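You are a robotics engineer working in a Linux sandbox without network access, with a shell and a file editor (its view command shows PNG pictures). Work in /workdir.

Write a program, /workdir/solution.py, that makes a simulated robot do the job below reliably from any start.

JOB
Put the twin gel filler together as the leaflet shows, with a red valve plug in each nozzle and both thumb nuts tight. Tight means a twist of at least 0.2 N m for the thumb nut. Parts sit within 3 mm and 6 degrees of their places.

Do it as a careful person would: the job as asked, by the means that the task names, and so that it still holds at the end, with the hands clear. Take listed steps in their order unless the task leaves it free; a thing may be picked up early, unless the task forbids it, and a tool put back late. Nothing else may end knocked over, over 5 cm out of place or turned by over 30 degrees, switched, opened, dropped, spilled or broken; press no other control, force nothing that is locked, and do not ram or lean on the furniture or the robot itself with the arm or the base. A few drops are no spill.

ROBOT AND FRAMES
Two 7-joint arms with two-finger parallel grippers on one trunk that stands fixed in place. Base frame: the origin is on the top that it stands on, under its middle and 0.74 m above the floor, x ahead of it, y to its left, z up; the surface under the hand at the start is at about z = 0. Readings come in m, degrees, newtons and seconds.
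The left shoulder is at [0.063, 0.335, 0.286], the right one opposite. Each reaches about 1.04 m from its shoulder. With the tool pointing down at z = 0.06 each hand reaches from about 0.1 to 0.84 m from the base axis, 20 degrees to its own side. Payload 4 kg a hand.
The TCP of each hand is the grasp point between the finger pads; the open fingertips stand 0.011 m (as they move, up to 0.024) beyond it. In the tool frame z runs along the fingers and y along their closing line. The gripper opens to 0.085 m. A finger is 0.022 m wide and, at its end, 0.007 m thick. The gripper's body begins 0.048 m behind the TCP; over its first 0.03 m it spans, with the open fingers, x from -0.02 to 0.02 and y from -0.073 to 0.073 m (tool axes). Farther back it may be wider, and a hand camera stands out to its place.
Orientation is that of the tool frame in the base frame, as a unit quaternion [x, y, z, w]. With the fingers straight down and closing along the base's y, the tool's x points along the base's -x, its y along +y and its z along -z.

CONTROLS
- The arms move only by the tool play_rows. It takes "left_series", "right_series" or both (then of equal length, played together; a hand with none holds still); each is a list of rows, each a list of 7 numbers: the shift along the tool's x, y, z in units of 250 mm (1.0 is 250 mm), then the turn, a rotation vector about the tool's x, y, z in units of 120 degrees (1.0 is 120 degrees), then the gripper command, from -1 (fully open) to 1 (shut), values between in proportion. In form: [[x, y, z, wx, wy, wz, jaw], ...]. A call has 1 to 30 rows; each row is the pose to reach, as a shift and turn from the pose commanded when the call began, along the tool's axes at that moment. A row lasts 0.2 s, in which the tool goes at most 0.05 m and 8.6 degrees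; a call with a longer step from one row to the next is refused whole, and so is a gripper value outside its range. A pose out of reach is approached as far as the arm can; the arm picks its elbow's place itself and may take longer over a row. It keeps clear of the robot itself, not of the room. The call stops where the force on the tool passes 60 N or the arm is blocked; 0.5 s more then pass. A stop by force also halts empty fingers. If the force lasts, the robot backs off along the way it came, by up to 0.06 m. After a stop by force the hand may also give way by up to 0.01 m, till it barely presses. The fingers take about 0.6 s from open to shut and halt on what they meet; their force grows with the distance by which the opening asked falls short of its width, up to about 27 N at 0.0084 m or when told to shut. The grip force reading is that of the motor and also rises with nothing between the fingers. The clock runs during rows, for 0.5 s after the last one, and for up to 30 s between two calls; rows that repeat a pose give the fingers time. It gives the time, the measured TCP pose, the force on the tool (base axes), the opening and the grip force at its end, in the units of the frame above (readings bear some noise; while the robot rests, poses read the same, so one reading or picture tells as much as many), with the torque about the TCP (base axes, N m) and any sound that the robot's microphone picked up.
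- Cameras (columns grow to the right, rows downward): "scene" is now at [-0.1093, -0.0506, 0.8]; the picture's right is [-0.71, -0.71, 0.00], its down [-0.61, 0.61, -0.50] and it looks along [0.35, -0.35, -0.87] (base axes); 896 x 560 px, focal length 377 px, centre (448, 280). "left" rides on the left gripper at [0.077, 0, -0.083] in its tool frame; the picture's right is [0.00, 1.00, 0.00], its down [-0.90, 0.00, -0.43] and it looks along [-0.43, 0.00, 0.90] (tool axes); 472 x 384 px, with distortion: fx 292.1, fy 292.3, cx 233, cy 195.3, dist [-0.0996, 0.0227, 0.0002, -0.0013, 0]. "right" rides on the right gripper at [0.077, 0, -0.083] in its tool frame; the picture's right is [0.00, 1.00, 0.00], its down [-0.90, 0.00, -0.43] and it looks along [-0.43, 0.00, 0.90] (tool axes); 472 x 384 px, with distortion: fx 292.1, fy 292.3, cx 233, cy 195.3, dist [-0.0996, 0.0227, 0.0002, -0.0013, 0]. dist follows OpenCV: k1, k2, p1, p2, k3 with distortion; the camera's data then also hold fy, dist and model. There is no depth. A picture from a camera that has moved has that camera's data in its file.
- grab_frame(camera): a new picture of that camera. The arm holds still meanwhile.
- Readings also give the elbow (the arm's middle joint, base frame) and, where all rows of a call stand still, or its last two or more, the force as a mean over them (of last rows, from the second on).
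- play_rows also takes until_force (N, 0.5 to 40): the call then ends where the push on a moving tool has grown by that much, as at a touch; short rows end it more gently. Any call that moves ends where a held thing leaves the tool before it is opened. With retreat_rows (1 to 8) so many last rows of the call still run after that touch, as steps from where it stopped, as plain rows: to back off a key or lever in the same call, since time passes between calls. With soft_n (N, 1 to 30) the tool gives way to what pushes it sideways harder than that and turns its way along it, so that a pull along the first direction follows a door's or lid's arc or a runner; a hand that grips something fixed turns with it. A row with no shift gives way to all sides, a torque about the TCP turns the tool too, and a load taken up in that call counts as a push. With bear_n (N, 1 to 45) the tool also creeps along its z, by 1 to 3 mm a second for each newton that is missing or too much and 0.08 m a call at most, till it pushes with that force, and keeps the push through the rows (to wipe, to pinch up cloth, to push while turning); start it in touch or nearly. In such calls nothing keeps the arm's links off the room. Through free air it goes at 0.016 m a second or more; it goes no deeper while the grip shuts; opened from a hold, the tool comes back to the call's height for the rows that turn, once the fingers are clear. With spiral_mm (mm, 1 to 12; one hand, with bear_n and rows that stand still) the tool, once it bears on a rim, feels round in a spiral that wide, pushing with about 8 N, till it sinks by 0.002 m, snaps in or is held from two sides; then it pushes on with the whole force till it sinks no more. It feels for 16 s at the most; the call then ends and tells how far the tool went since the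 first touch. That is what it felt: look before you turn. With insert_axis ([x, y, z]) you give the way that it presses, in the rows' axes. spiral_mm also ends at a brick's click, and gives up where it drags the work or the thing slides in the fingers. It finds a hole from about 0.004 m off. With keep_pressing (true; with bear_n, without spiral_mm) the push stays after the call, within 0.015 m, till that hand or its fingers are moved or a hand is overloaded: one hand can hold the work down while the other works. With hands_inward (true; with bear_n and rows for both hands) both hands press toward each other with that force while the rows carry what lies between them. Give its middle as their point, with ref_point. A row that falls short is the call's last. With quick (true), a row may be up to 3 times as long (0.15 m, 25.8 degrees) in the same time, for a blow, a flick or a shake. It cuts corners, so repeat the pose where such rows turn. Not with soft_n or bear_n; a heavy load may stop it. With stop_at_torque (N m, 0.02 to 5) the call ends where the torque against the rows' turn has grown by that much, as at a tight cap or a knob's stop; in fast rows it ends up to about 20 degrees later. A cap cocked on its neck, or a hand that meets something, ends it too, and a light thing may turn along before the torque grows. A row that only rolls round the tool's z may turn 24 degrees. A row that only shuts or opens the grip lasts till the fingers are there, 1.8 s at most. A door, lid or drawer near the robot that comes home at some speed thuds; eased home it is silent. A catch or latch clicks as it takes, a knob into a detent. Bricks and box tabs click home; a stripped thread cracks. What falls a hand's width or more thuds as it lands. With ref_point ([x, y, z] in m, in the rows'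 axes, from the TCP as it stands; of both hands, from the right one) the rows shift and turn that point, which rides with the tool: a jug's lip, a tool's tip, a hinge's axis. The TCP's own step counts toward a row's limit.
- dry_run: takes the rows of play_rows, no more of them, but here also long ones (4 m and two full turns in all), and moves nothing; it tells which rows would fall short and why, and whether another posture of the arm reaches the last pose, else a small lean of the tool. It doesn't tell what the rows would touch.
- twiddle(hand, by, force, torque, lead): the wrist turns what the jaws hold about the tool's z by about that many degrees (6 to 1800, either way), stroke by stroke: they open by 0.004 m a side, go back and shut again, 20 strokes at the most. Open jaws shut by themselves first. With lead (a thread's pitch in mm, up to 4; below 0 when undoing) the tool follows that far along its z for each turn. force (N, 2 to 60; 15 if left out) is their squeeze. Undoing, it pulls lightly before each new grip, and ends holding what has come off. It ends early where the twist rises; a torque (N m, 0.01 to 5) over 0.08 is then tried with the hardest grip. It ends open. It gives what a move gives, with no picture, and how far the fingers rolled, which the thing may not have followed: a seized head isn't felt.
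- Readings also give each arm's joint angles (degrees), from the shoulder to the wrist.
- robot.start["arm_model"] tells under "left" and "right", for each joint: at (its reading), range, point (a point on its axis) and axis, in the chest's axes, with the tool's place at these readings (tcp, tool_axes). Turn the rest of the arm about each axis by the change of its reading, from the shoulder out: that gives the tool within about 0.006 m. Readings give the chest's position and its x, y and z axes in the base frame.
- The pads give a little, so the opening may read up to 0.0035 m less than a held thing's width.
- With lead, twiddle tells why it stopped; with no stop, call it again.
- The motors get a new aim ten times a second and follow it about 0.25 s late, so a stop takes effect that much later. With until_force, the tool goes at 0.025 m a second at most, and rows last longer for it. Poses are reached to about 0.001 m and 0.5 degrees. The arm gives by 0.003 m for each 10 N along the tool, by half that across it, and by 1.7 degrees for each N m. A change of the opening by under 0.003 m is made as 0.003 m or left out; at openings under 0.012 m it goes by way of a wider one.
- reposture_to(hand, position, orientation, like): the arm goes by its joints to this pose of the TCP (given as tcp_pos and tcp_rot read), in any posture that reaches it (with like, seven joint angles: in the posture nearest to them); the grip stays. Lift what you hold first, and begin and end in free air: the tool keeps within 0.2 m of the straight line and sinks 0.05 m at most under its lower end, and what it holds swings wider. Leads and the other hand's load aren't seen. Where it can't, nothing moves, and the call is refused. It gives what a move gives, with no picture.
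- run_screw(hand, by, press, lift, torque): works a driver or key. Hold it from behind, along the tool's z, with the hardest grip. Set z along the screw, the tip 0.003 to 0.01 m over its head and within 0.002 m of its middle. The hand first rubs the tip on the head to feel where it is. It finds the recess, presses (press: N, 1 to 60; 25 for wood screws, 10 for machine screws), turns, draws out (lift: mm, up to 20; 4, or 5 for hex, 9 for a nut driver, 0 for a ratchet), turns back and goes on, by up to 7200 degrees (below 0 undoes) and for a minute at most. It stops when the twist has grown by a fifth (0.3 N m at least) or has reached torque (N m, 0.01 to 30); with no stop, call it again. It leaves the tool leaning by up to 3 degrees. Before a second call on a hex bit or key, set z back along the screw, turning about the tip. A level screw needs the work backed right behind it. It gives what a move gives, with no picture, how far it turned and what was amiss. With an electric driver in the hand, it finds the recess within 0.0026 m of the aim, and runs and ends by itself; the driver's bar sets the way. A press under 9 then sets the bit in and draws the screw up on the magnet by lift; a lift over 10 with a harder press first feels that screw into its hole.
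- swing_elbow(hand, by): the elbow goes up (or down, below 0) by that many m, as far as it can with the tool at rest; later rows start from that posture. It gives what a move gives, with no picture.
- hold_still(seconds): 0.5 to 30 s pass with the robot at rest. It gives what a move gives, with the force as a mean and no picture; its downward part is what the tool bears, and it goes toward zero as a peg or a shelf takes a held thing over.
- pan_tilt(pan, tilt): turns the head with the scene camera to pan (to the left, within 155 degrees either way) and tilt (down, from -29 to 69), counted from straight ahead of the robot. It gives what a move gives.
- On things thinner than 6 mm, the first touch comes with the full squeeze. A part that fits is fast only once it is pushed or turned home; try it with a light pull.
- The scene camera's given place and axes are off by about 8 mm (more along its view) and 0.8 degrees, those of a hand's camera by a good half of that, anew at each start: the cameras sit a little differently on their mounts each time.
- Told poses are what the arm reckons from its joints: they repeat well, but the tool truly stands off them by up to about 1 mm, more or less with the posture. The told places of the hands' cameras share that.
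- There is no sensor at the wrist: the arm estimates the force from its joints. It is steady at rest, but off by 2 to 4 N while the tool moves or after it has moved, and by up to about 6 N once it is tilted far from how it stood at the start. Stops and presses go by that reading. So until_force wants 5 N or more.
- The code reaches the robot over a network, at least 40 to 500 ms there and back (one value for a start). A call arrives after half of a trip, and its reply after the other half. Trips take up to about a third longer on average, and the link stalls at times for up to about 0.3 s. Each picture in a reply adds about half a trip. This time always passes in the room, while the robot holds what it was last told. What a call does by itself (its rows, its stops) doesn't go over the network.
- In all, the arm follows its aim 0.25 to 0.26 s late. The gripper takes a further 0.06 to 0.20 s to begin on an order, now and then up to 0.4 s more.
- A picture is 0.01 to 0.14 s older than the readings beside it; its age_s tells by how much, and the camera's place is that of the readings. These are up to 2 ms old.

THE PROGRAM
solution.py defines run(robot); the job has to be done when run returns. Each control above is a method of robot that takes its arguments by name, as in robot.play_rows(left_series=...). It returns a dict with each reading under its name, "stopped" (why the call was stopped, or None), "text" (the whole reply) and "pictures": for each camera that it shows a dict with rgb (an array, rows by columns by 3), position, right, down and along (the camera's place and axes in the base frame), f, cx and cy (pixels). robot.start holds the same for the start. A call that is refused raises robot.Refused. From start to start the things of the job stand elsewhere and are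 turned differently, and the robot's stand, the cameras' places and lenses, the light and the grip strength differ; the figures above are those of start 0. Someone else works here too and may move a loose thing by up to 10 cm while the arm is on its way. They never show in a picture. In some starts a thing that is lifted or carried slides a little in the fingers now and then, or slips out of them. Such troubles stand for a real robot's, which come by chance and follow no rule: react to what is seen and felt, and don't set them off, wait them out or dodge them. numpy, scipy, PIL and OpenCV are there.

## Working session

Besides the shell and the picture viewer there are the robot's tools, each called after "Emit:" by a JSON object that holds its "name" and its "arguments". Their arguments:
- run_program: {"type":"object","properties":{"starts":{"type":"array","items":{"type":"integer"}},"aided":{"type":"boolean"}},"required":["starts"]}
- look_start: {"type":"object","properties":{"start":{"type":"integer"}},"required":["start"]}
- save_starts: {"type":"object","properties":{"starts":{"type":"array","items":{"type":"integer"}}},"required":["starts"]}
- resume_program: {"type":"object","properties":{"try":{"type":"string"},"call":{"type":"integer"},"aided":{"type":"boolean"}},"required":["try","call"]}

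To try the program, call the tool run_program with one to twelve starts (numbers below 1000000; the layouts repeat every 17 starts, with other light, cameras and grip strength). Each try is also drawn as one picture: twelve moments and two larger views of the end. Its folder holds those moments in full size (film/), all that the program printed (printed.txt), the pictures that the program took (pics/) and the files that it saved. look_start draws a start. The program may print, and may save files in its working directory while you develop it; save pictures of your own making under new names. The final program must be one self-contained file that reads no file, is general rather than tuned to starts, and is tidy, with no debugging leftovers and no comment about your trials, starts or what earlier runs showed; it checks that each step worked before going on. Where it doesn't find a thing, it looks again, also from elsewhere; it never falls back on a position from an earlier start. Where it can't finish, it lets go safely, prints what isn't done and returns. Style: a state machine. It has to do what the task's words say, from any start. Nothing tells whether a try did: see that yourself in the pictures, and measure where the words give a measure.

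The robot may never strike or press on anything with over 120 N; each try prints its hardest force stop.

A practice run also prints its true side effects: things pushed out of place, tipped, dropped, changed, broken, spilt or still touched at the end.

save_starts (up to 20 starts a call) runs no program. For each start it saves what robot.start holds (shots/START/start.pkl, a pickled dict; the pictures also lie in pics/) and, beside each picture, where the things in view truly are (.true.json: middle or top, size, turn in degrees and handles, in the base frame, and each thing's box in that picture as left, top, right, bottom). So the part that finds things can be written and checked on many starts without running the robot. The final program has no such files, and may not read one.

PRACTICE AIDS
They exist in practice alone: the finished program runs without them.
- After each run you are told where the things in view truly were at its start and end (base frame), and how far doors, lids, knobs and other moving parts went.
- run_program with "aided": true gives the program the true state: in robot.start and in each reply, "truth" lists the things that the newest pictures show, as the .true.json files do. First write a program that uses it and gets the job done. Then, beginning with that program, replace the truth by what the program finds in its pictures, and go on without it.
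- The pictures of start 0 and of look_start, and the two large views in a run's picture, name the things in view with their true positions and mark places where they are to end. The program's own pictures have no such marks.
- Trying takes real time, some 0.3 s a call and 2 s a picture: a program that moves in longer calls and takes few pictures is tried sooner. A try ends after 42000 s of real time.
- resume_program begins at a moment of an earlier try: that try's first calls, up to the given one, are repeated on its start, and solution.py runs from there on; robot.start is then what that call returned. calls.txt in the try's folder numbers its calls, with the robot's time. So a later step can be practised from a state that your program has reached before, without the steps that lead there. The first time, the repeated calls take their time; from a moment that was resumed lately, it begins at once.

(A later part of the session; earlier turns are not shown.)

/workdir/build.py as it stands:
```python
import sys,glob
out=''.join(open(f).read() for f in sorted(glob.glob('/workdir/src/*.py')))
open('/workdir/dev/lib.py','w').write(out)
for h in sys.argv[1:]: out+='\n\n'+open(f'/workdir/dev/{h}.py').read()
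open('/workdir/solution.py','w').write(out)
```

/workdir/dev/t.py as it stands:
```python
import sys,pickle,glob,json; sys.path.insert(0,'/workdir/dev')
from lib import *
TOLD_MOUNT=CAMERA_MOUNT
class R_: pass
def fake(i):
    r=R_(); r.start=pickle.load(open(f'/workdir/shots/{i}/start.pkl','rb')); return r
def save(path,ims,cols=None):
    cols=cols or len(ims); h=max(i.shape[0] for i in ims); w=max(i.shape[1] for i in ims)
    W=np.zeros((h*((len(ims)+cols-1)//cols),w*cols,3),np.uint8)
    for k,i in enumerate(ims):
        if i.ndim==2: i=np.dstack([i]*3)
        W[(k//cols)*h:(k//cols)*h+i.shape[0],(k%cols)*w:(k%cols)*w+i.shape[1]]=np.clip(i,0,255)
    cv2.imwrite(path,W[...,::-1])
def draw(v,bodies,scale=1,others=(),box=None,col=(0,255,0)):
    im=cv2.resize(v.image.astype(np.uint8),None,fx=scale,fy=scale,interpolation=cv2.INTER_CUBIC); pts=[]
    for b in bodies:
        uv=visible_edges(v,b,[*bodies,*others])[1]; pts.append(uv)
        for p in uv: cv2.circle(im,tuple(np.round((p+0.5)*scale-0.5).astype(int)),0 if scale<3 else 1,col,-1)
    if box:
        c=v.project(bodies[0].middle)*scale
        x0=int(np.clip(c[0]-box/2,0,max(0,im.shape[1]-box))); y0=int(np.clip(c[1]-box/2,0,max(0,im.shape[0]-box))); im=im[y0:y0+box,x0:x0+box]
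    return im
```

View /workdir/runs/041_start133/film.png

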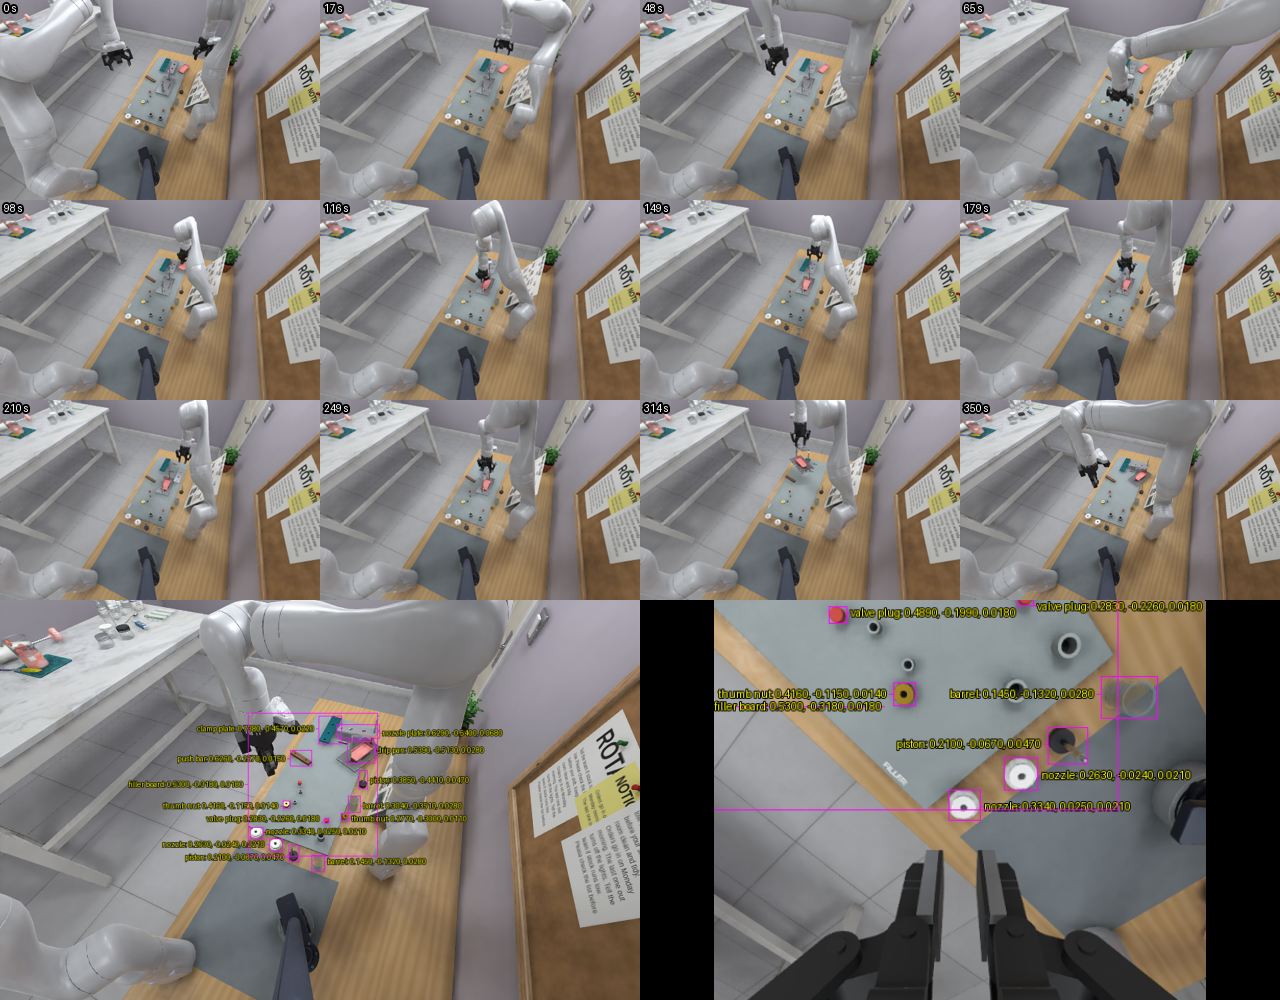

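```bash
cd /workdir; ls runs/041_start133 runs/041_start133/pics | head -120 | tr '\n' ' '; echo; cat dev/off.py dev/sheet.py; cut -c1-170 runs/041_start133/calls.txt | sed -n 40,200p
```

```text
runs/041_start133: calls.txt film film.png pics printed.txt solution.py  runs/041_start133/pics: 000_left.json 000_left.png 000_right.json 000_right.png 000_scene.json 000_scene.png 009_right.json 009_right.png 013_right.json 013_right.png 017_right.json 017_right.png 020_right.json 020_right.png 027_right.json 027_right.png 031_right.json 031_right.png 033_right.json 033_right.png 036_right.json 036_right.png 040_right.json 040_right.png 045_right.json 045_right.png 050_right.json 050_right.png 052_right.json 052_right.png 059_right.json 059_right.png 061_right.json 061_right.png 072_right.json 072_right.png 079_right.json 079_right.png 087_right.json 087_right.png 093_right.json 093_right.png 097_right.json 097_right.png 101_right.json 101_right.png 103_right.json 103_right.png 106_right.json 106_right.png 112_right.json 112_right.png 114_right.json 114_right.png 118_right.json 118_right.png 121_right.json 121_right.png 123_right.json 123_right.png 127_right.json 127_right.png 139_right.json 139_right.png 142_right.json 142_right.png 144_right.json 144_right.png 147_right.json 147_right.png 152_right.json 152_right.png 155_right.json 155_right.png 157_right.json 157_right.png 161_right.json 161_right.png 166_right.json 166_right.png 168_right.json 168_right.png 182_right.json 182_right.png 185_right.json 185_right.png 187_right.json 187_right.png 190_right.json 190_right.png 192_right.json 192_right.png 194_right.json 194_right.png 196_right.json 196_right.png 198_right.json 198_right.png 201_right.json 201_right.png 203_right.json 203_right.png 205_right.json 205_right.png 207_right.json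 207_right.png 209_right.json 209_right.png 211_right.json 211_right.png 214_right.json 
"""views of a run without the hook: pics + json"""
import sys,glob,json,pickle,os,time
from lib import *
def raw(run,n):
    f=[f for f in glob.glob(f'/workdir/runs/{run}/pics/{n:03d}_*.png') if 'scene' not in f][0]
    d=json.load(open(f[:-3]+'json')); d['rgb']=cv2.imread(f)[...,::-1].copy(); return d
def numbers(run): return sorted({int(os.path.basename(f).split('_')[0]) for f in glob.glob(f'/workdir/runs/{run}/pics/*.png') if 'scene' not in f}-{0})
def view(run,n,cam,opening):
    v=View(raw(run,n),cam); v.fingers=Body('fingers',v.told@inv(CAMERA_MOUNT),finger_shape(opening)); return v
def setup(run):
    c=f'/workdir/dev/cache_{run}.pkl'
    cam=Camera(); V=[view(run,n,cam,85) for n in numbers(run)[:8]]
    if os.path.exists(c): cam.mount,cam.grey,B=pickle.load(open(c,'rb')); return cam,V,[Body(k,T) for k,T in B]
    d=json.load(open(f'/workdir/runs/{run}/pics/000_scene.json')); d['rgb']=cv2.imread(f'/workdir/runs/{run}/pics/000_scene.png')[...,::-1].copy()
    board=Body('board',find_board([View(d,Camera())])); P=calibrate(V,board); B=[board,*P,find_leaflet(V,board)]; B=[b for b in B if b]
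    pickle.dump((cam.mount,cam.grey,[(b.kind,b.T) for b in B]),open(c,'wb')); return cam,V,B
def draw(v,bodies,scale=2,colours=((0,255,0),(255,0,255),(255,255,0),(0,255,255))):
    im=cv2.resize(np.clip(v.image,0,255).astype(np.uint8),None,fx=scale,fy=scale,interpolation=cv2.INTER_CUBIC)
    for b,c in zip(bodies,itertools.cycle(colours)):
        for p in visible_edges(v,b,())[1]: cv2.circle(im,tuple(np.round((p+.5)*scale-.5).astype(int)),1,c,-1)
    return np.ascontiguousarray(im[...,::-1])
import sys,glob,cv2,numpy as np
run=sys.argv[1]; a,b=int(sys.argv[2]),int(sys.argv[3]); out=sys.argv[4] if len(sys.argv)>4 else '/workdir/dev/sheet.png'
fs=[f for f in sorted(glob.glob(f'/workdir/runs/{run}/pics/*.png')) if a<=int(f.split('/')[-1].split('_')[0])<=b and 'scene' not in f]
ims=[]
for f in fs:
    im=cv2.resize(cv2.imread(f),(315,256),interpolation=cv2.INTER_AREA); cv2.putText(im,f.split('/')[-1][:3],(4,20),0,0.7,(0,255,255),2); ims.append(im)
while len(ims)%5: ims.append(ims[0]*0)
cv2.imwrite(out,np.vstack([np.hstack(ims[i:i+5]) for i in range(0,len(ims),5)])); print(len(fs))
40 109.0 s play_rows
41 109.9 s play_rows
42 111.6 s play_rows
43 112.6 s play_rows
44 112.8 s grab_frame
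45 114.4 s play_rows
46 114.6 s grab_frame
47 116.2 s play_rows
48 117.6 s play_rows
49 118.5 s play_rows
50 122.0 s play_rows
51 123.2 s play_rows
52 124.2 s play_rows
53 126.2 s play_rows
54 127.4 s play_rows
55 127.6 s grab_frame
56 129.1 s play_rows
57 130.8 s play_rows
58 131.8 s play_rows
59 133.2 s play_rows
60 134.2 s play_rows
61 134.4 s grab_frame
62 135.5 s play_rows
63 136.4 s play_rows
64 137.6 s play_rows
65 138.7 s play_rows
66 140.2 s play_rows
67 141.1 s play_rows
68 141.3 s grab_frame
69 142.4 s play_rows
70 144.2 s play_rows
71 145.8 s play_rows
72 148.9 s play_rows
73 149.1 s grab_frame
74 151.2 s play_rows
75 152.7 s play_rows
76 154.5 s play_rows
77 154.8 s grab_frame
78 156.5 s play_rows
79 160.1 s play_rows
80 160.3 s grab_frame
81 162.5 s play_rows
82 162.8 s grab_frame
83 164.3 s play_rows
84 165.7 s play_rows
85 165.9 s grab_frame
86 169.0 s play_rows
87 169.9 s play_rows
88 171.1 s play_rows
89 173.0 s play_rows
90 173.3 s grab_frame
91 175.4 s play_rows
92 175.7 s grab_frame
93 177.3 s play_rows
94 178.6 s play_rows
95 178.9 s grab_frame
96 180.6 s play_rows
97 181.7 s play_rows
98 182.0 s grab_frame
99 184.7 s play_rows
100 184.9 s grab_frame
101 187.0 s play_rows
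102 188.3 s play_rows
103 188.6 s grab_frame
104 190.7 s play_rows
105 191.6 s play_rows
106 195.2 s play_rows
107 197.7 s play_rows
108 198.6 s play_rows
109 200.2 s play_rows
110 201.3 s play_rows
111 202.5 s play_rows
112 203.8 s play_rows
113 206.9 s play_rows
114 207.2 s grab_frame
115 210.2 s play_rows
116 210.5 s grab_frame
117 213.6 s play_rows
118 213.8 s grab_frame
119 216.2 s play_rows
120 219.5 s play_rows
121 219.8 s grab_frame
122 221.1 s play_rows
123 222.6 s play_rows
124 224.4 s play_rows
125 224.7 s grab_frame
126 226.4 s play_rows
127 229.9 s play_rows
128 230.2 s grab_frame
129 232.3 s play_rows
130 232.6 s grab_frame
131 234.1 s play_rows
132 235.5 s play_rows
133 235.7 s grab_frame
134 238.8 s play_rows
135 239.7 s play_rows
136 240.8 s play_rows
137 242.8 s play_rows
138 243.1 s grab_frame
139 245.2 s play_rows
140 245.5 s grab_frame
141 247.1 s play_rows
142 248.8 s play_rows
143 249.7 s play_rows
144 251.3 s play_rows
145 252.2 s play_rows
146 260.3 s play_rows
147 261.5 s play_rows
148 262.5 s play_rows
149 263.6 s play_rows
150 265.5 s play_rows
151 266.4 s play_rows
152 266.7 s grab_frame
153 268.7 s play_rows
154 271.6 s play_rows
155 271.8 s grab_frame
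156 275.2 s play_rows
157 275.4 s grab_frame
158 279.2 s play_rows
159 279.5 s grab_frame
160 281.2 s play_rows
161 281.4 s grab_frame
162 285.4 s play_rows
163 285.6 s grab_frame
164 289.5 s play_rows
165 289.7 s grab_frame
166 291.5 s play_rows
167 291.8 s grab_frame
168 295.0 s play_rows
169 295.4 s grab_frame
170 298.6 s play_rows
171 298.8 s grab_frame
172 300.6 s play_rows
173 300.8 s grab_frame
174 304.0 s play_rows
175 304.3 s grab_frame
176 307.7 s play_rows
177 307.9 s grab_frame
178 309.6 s play_rows
179 309.9 s grab_frame
180 313.8 s play_rows
181 314.0 s grab_frame
182 317.1 s play_rows
183 317.4 s grab_frame
184 319.8 s play_rows
185 320.1 s grab_frame
186 323.4 s play_rows
187 323.6 s grab_frame
188 327.4 s play_rows
189 327.7 s grab_frame
190 331.4 s play_rows
191 332.5 s play_rows
192 333.7 s play_rows
193 340.7 s play_rows
194 343.9 s play_rows
195 344.9 s play_rows
196 346.9 s play_rows
197 348.0 s play_rows
198 349.9 s play_rows
```

```bash
cd /workdir/dev && python3 sheet.py 041_start133 90 190 s1.png
```

```text
25
```

View /workdir/dev/s1.png

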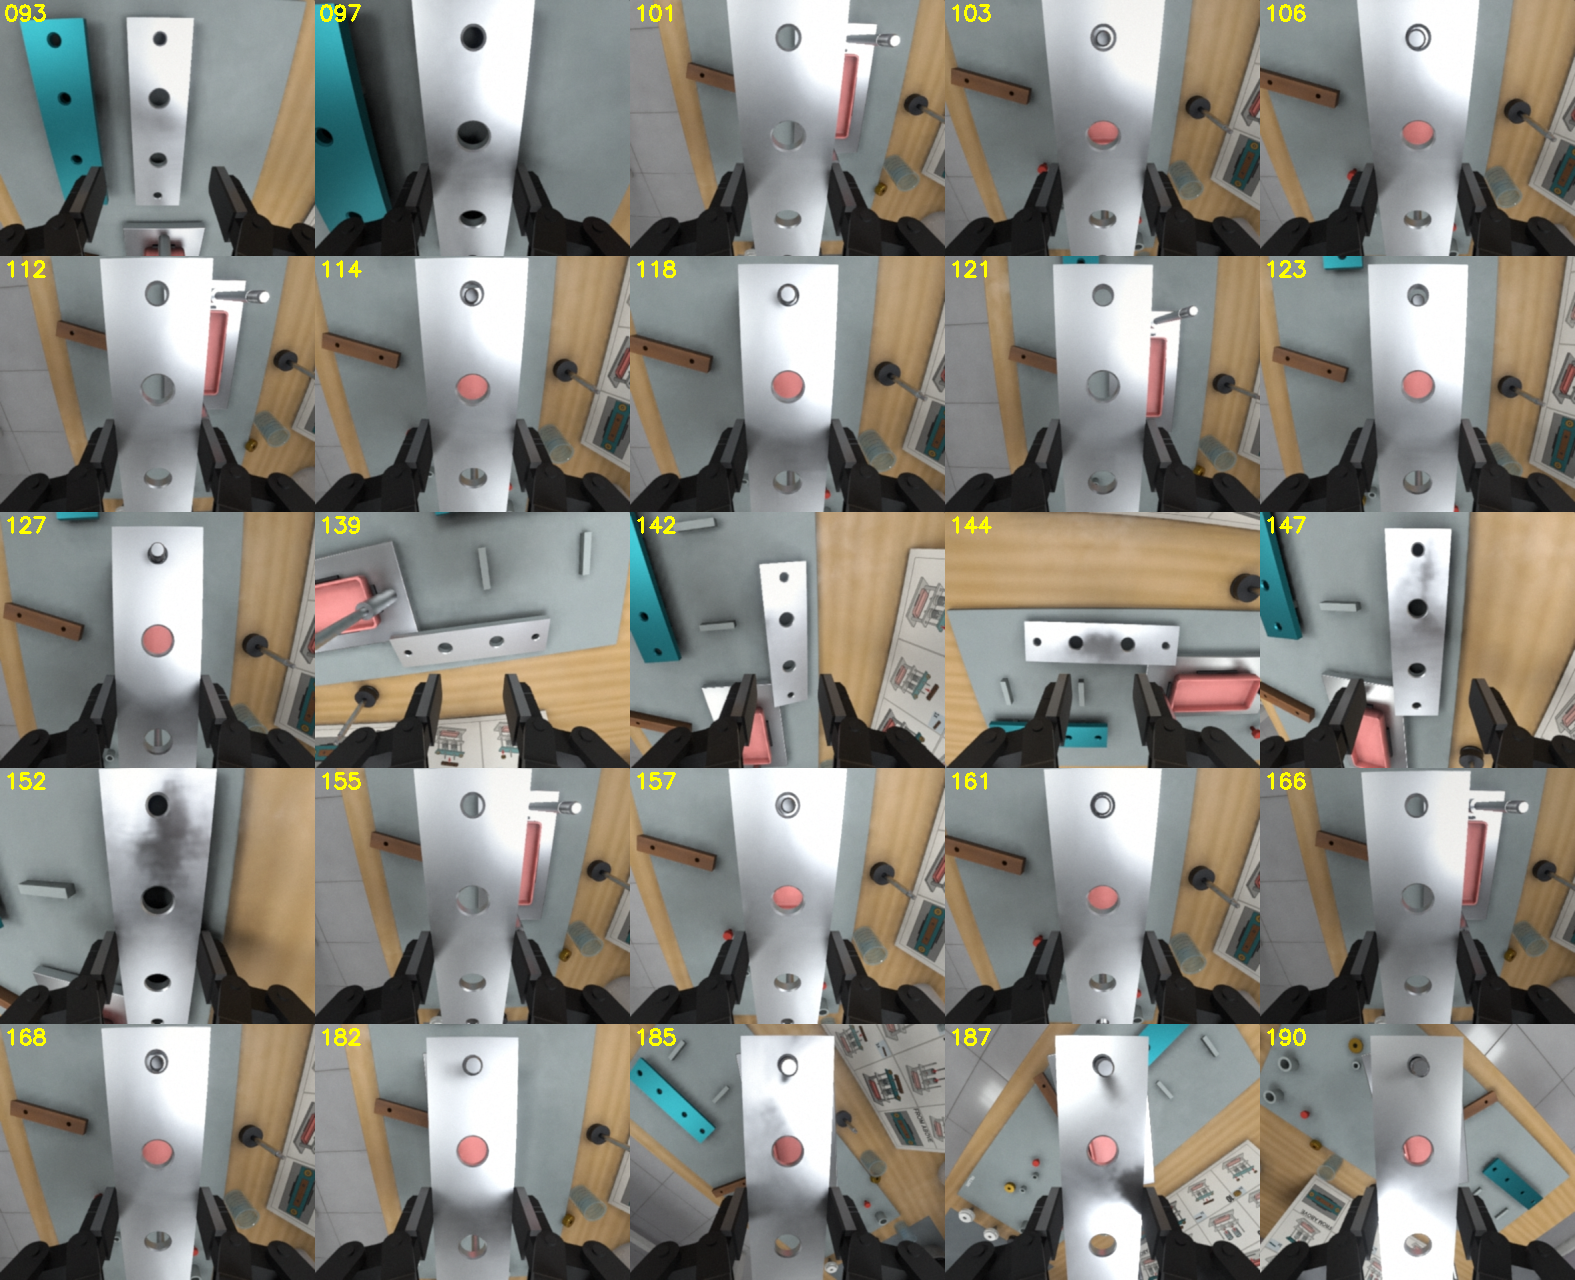

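View /workdir/runs/041_start144/film.png

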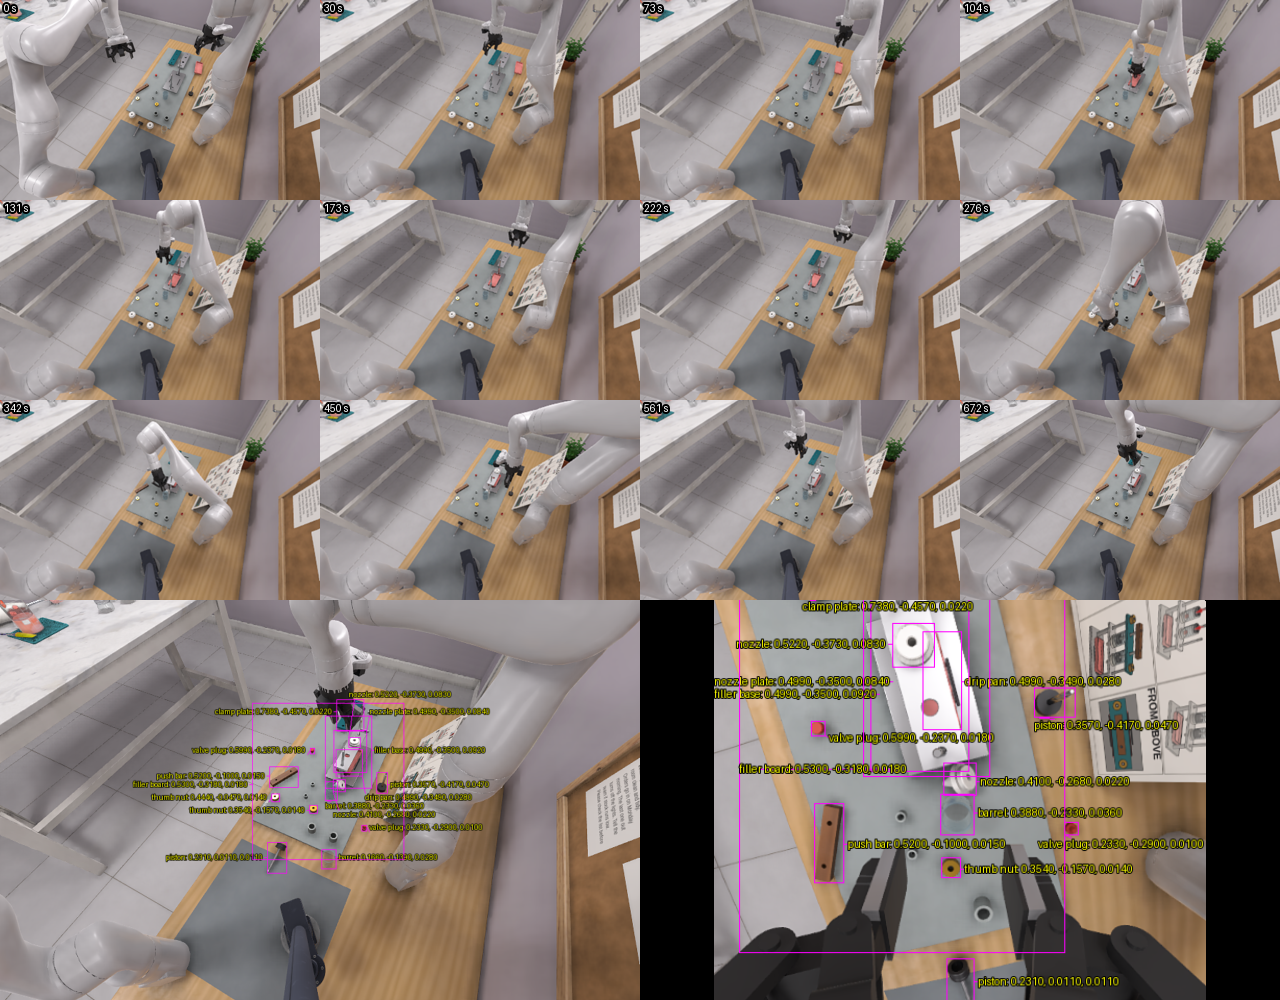

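```bash
cd /workdir/dev && ls ../runs/041_start144/pics/*.png | xargs -n1 basename | cut -c1-3 | tr '\n' ' '; cat h_spy.py tr.py; cat resume.json
```

```text
000 000 000 008 012 016 019 021 025 027 029 033 036 038 042 046 050 053 060 067 075 081 085 098 100 103 107 110 112 114 117 120 123 126 130 132 134 138 140 142 144 147 149 151 153 155 157 160 162 165 168 170 173 177 181 183 186 192 196 201 204 206 213 217 222 228 230 233 244 246 248 252 254 256 260 262 264 268 273 276 280 282 284 287 289 291 293 295 297 300 302 304 306 308 310 313 315 319 322 324 326 337 339 341 345 355 358 362 364 366 369 371 373 375 377 379 385 387 389 391 393 395 398 400 403 406 408 410 414 417 419 import pickle, io, json, time, types, traceback
class _P(pickle.Pickler):
    def persistent_id(s, o):
        if isinstance(o, Spy): return ('robot',)
        if o is TABLE: return ('g', 'TABLE')
        if o is ABOUT_BOARD: return ('g', 'ABOUT_BOARD')
        if isinstance(o, Shape):
            for k, v in SHAPES.items():
                if v is o: return ('shape', k)
        if isinstance(o, type) and globals().get(o.__name__) is o and o.__module__ == Job.__module__: return ('g', o.__name__)
class _U(pickle.Unpickler):
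    def persistent_load(s, p):
        return s.robot if p[0] == 'robot' else SHAPES[p[1]] if p[0] == 'shape' else globals()[p[1]]
def freeze(job):
    f = io.BytesIO(); _P(f).dump(job); return f.getvalue()
def thaw(blob, robot):
    u = _U(io.BytesIO(blob)); u.robot = robot; job = u.load()
    for k, v in Job(robot).__dict__.items(): job.__dict__.setdefault(k, v)
    if job.plan:
        job.plan.__dict__.setdefault('shunned', []); job.arm.__dict__.setdefault('evidence', [(0.1*np.eye(5), np.zeros(5)), (np.eye(5), np.array([*job.arm.bias[:2], 0, 0, 0]))]); job.arm.__dict__.setdefault('sense', 1 if job.arm.side == 'right' else -1)
        if job.board and not any(t.kind == 'wall' for t in job.plan.fixed): job.plan.fixed[1:1] = [Body('wall', job.board.T, WALL), Body('unseen', job.board.T, CORNER)]
        for t in job.plan.fixed: t.kind = t.kind.replace('column', 'trunk')
    return job
def records(path):
    with open(path, 'rb') as f:
        while True:
            try: yield pickle.load(f)
            except EOFError: return
class Spy:
    def __init__(s, robot):
        s.robot = robot; s.start = robot.start; s.n = 0; s.f = open('trace.pkl', 'wb'); s.Refused = robot.Refused
    def put(s, **r): pickle.dump(r, s.f); s.f.flush()
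    def __getattr__(s, k):
        fn = getattr(s.robot, k)
        def call(**a):
            s.n += 1
            try: o = fn(**a)
            except s.Refused as e:
                s.put(n=s.n, call=k, args=a, refused=str(e)); raise
            s.put(n=s.n, call=k, args=a, reply={q: v for q, v in o.items() if q != 'pictures' or k == 'grab_frame'}, cpu=time.process_time(), wall=time.time()); return o
        return call
STATES = [k for k, v in vars(Job).items() if k in "find_bench survey search find_base shove choose pick carry line_up insert push release set_aside try_floor press gauge run_down tighten advance finish give_up check inspect".split()]
def _traced(name, fn):
    def state(self):
        if isinstance(self.robot, Spy) and self.robot.f: self.robot.put(n=self.robot.n, state=name, job=freeze(self))
        return fn(self)
    state.__name__ = name
    return state
for _k in STATES: setattr(Job, _k, _traced(_k, getattr(Job, _k)))
def run(robot):
    spy = Spy(robot)
    if robot.start['time'] > 0:
        want = json.load(open('/workdir/dev/resume.json'))
        for name, n in want:
            R = list(records(f'/workdir/runs/{name}/trace.pkl'))
            if any(r.get('call') and r['n'] == n and abs(r.get('reply', {}).get('time', -9) - robot.start['time']) < 0.06 for r in R) or len(want) == 1: break
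        spy.start = R[0]['start']; spy.put(n=0, start=spy.start); spy.n = n
        for r in R[1:]:
            if r['n'] <= n and 'call' in r: spy.put(**r)
        r = [r for r in R if r['n'] == n and 'state' in r][0]
        job = thaw(r['job'], spy); job.find_bench = getattr(job, r['state'])
        first = job.find_bench
        def begin():
            del job.find_bench
            return first()
        job.find_bench = begin
    else:
        spy.put(n=0, start=robot.start); job = Job(spy)
    try: job.run()
    except Exception: traceback.print_exc(limit=-3)
    spy.put(n=spy.n, state='end', job=freeze(job))
from t import *
import lib, time
np.set_printoptions(precision=1,suppress=True,linewidth=220)
exec(open('/workdir/dev/h_spy.py').read().split('STATES =')[0],lib.__dict__)
from lib import thaw,records
NAMES = {'drip pan': 'pan', 'valve plug': 'plug', 'push bar': 'bar', 'thumb nut': 'nut','filler base':'base'}
class Replay:
    class Refused(Exception): pass
    def __init__(s,R,n): s.start=R[0]['start']; s.q=[r for r in R if 'call' in r and r['n']>n]
    def __getattr__(s,k):
        def call(**a):
            r=s.q.pop(0); assert r['call']==k,(r['call'],k,r['n']); return r['reply']
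        return call
_c={}
def trace(run):
    if run not in _c: _c[run]=list(records(glob.glob(f'/workdir/runs/{run}/trace.pkl')[0]))
    return _c[run]
def job_at(run,n,state=None):
    R=trace(run); r=[r for r in R if 'state' in r and r['n']<=n and state in (None,r['state'])][-1]
    return thaw(r['job'],Replay(R,r['n'])),r['state']
def view_at(run,n,j=None):
    R=trace(run); j=j or job_at(run,n)[0]; r=[r for r in R if r.get('call')=='grab_frame' and r['n']==n][0]
    w=[q for q in R if 'reply' in q and q['n']<n and q['call']!='grab_frame'][-1]['reply'][j.arm.side+'_gripper_width']*1000
    v=View(r['reply']['pictures'][j.arm.side],j.arm.camera); v.fingers=Body('fingers',v.told@inv(TOLD_MOUNT),finger_shape(w)); v.truth=r['reply'].get('truth'); return v
def show(run,a=0,b=9999,kinds=()):
    R=trace(run); j=thaw([r for r in R if 'state' in r][0]['job'],Replay(R,0))
    for r in R[1:]:
        if 'state' in r:
            j=thaw(r['job'],Replay(R,0))
            if a<=r['n']<=b:
                x=''
                if r['state']=='pick': x=f"lean {j.task.grasp.lean} at {j.task.part.middle} tilt {tilt(j.task.part.T):.0f} final {j.final}"
                if j.plan and j.plan.load: L=j.task.grasp.T@j.plan.load.T; x=f'load off {L[:3,3]} {rotation_vector(L)}'
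                print(f"== {r['n']} {r['state']} {j.step.kind if j.done<14 else ''} {x}")
        elif a<=r['n']<=b and 'reply' in r:
            o=r['reply']; s=j.arm.side if j.arm else 'right'; Bi=inv(j.base.T) if j.plan and j.plan.filler else np.eye(4)
            if r['call']=='grab_frame':
                T=[t for t in o.get('truth') or [] if NAMES.get(t['name'],t['name']) in (*kinds,j.step.kind if j.done<14 else '')]
                tcp=apply(Bi,(View(o['pictures'][s],Camera()).told@inv(TOLD_MOUNT))[:3,3]) if s in o['pictures'] else ''
                print(f"  {r['n']} look {tcp}",*[f"{t['name'][-6:]}{apply(Bi,1000*np.array(t['centre']))}t{t['tilt']}" for t in T])
            else:
                ar={k:(round(v,1) if isinstance(v,float) else v) for k,v in r['args'].items() if 'series' not in k and k not in('hand','insert_axis')}
                print(f"  {r['n']} {o['time']} {r['call'][:4]} {ar or ''} {apply(Bi,1000*np.array(o[s+'_tcp_pos']))} w{1000*o[s+'_gripper_width']:.1f} F{np.array(o[s+'_contact_force'])@Bi[:3,:3].T} {(o['stopped'] or '')[:45]} {o.get('sound') or ''}")
        elif 'refused' in r: print(r['n'],'REFUSED',r['refused'])
def states(run):
    R=trace(run); last=None
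    for r in R:
        if 'state' in r:
            j=thaw(r['job'],Replay(R,0))
            if j.done!=last: last=j.done; print('\n',j.step.kind if j.done<14 else 'end',end=': ')
            print(r['n'],r['state'],end=', ')
    print()
if __name__=='__main__':
    if len(sys.argv)==2: states(sys.argv[1])
    else: show(sys.argv[1],int(sys.argv[2]),int(sys.argv[3]),sys.argv[4:])
[["036_start111",255]]
```

```bash
cd /workdir/dev && python3 sheet.py 041_start144 222 293 s1.png; cd .. && python3 build.py h_spy
```

```text
23
```

View /workdir/dev/s1.png

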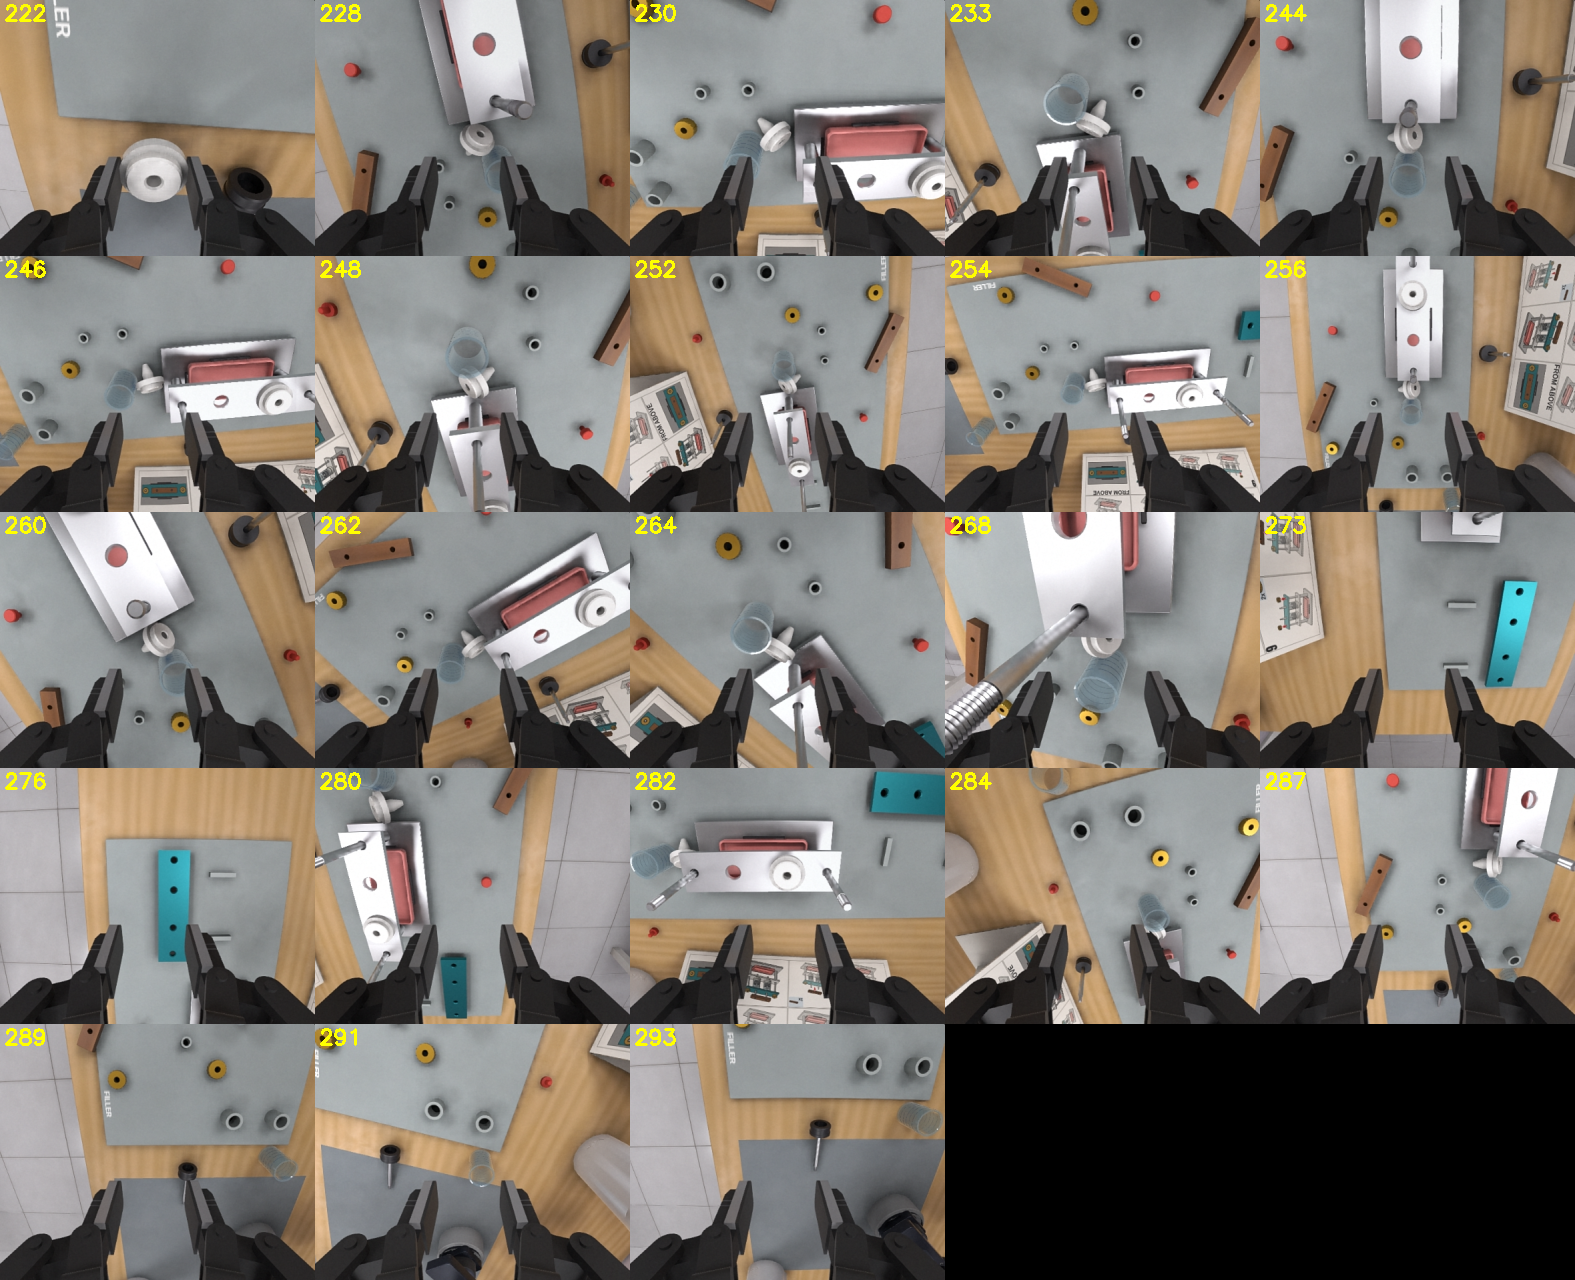

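Emit:
{"name": "run_program", "arguments": {"starts": [133,144], "aided": true}}

```text
start 133: the program ran to its end; ended at 1088 s after 616 calls; force stops 0; side effects: none; picture: runs/042_start133/film.png
truly, at the start (base frame, m): drip pan middle [0.619, -0.596, 0.016], turned -62.0 degrees; nozzle plate middle [0.679, -0.516, 0.022], turned 135.0 degrees; nozzle middle [0.334, 0.025, 0.021], turned -136.0 degrees; valve plug middle [0.489, -0.199, 0.018], turned 59.0 degrees; barrel middle [0.304, -0.351, 0.028], turned -44.0 degrees; piston middle [0.385, -0.441, 0.047], turned 32.0 degrees; nozzle middle [0.263, -0.024, 0.021], turned 146.0 degrees; valve plug middle [0.283, -0.226, 0.018], turned -1.0 degrees; barrel middle [0.145, -0.132, 0.028], turned -108.0 degrees; piston middle [0.21, -0.067, 0.047], turned 46.0 degrees; clamp plate middle [0.738, -0.457, 0.022], turned 135.0 degrees; push bar middle [0.626, -0.257, 0.015], turned -154.0 degrees; thumb nut middle [0.416, -0.115, 0.014], turned -150.0 degrees; thumb nut middle [0.277, -0.3, 0.011], turned -149.0 degrees; leaflet middle [0.313, -0.6, 0.133], turned 132.0 degrees; filler base middle [0.499, -0.35, 0.092], turned 135.0 degrees
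truly, at the end (base frame, m): drip pan middle [0.5, -0.349, 0.028], turned -45.0 degrees; nozzle plate middle [0.5, -0.349, 0.084], turned 135.0 degrees; nozzle middle [0.523, -0.372, 0.082], turned -135.0 degrees; valve plug middle [0.477, -0.326, 0.101], turned 177.0 degrees; barrel middle [0.523, -0.372, 0.124], turned -55.0 degrees; piston middle [0.477, -0.327, 0.15], turned 31.0 degrees; nozzle middle [0.477, -0.326, 0.082], turned 131.0 degrees; piston middle [0.523, -0.372, 0.15], turned 43.0 degrees; clamp plate middle [0.499, -0.35, 0.156], turned 135.0 degrees; push bar middle [0.5, -0.35, 0.193], turned 135.0 degrees; thumb nut middle [0.556, -0.406, 0.166], turned -126.0 degrees; thumb nut middle [0.443, -0.293, 0.166], turned 107.0 degrees; filler base middle [0.499, -0.349, 0.092], turned 135.0 degrees; filler board middle [0.531, -0.318, 0.018], turned 135.0 degrees; leaflet middle [0.313, -0.6, 0.133], turned 132.0 degrees
pan: in place
nozzle plate: in place
nozzle: in place
nozzle: in place
plug: the grasp missed
plug: in place
plug: laid on its side for a better grasp
plug: set down for a better grasp
plug: in place
barrel: in place
barrel: in place
piston: in place
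piston: in place
clamp plate: in place
nut: in place
nut: set down for a better grasp
nut: in place
bar: in place
The filler is put together.

start 144: the program ran to its end; ended at 1076 s after 673 calls; force stops 0; side effects: none; picture: runs/042_start144/film.png
truly, at the start (base frame, m): drip pan middle [0.562, -0.59, 0.014], turned -34.0 degrees; nozzle plate middle [0.679, -0.516, 0.022], turned 135.0 degrees; nozzle middle [0.219, -0.068, 0.021], turned -62.0 degrees; valve plug middle [0.599, -0.237, 0.018], turned -17.0 degrees; barrel middle [0.389, -0.233, 0.036], turned 135.0 degrees; piston middle [0.357, -0.417, 0.047], turned 44.0 degrees; nozzle middle [0.326, 0.018, 0.021], turned 85.0 degrees; valve plug middle [0.233, -0.29, 0.01], turned 171.0 degrees; barrel middle [0.166, -0.139, 0.028], turned 169.0 degrees; piston middle [0.231, 0.011, 0.011], turned -133.0 degrees; clamp plate middle [0.738, -0.457, 0.022], turned 135.0 degrees; push bar middle [0.52, -0.099, 0.015], turned 108.0 degrees; thumb nut middle [0.444, -0.046, 0.014], turned 9.0 degrees; thumb nut middle [0.354, -0.157, 0.014], turned 125.0 degrees; leaflet middle [0.307, -0.586, 0.133], turned 131.0 degrees; filler base middle [0.499, -0.35, 0.092], turned 135.0 degrees
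truly, at the end (base frame, m): drip pan middle [0.5, -0.349, 0.028], turned -46.0 degrees; nozzle plate middle [0.499, -0.35, 0.084], turned 135.0 degrees; valve plug middle [0.522, -0.373, 0.101], turned -10.0 degrees; barrel middle [0.522, -0.373, 0.124], turned 133.0 degrees; piston middle [0.522, -0.373, 0.15], turned 38.0 degrees; nozzle middle [0.477, -0.327, 0.082], turned 82.0 degrees; piston middle [0.477, -0.327, 0.15], turned -173.0 degrees; clamp plate middle [0.499, -0.35, 0.156], turned 135.0 degrees; push bar middle [0.5, -0.35, 0.193], turned -46.0 degrees; thumb nut middle [0.556, -0.406, 0.166], turned 20.0 degrees; thumb nut middle [0.442, -0.293, 0.166], turned 80.0 degrees; filler base middle [0.499, -0.349, 0.092], turned 135.0 degrees; filler board middle [0.531, -0.318, 0.018], turned 135.0 degrees; leaflet middle [0.307, -0.586, 0.133], turned 131.0 degrees
pan: it slipped out of the fingers
pan: in place
nozzle plate: in place
nozzle: in place
nozzle: in place
plug: in place
plug: laid on its side for a better grasp
plug: set down for a better grasp
plug: in place
barrel: in place
barrel: in place
piston: in place
piston: set down for a better grasp
piston: in place
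clamp plate: in place
nut: it stopped 14 mm short
nut: in place
nut: in place
bar: in place
The filler is put together.
```

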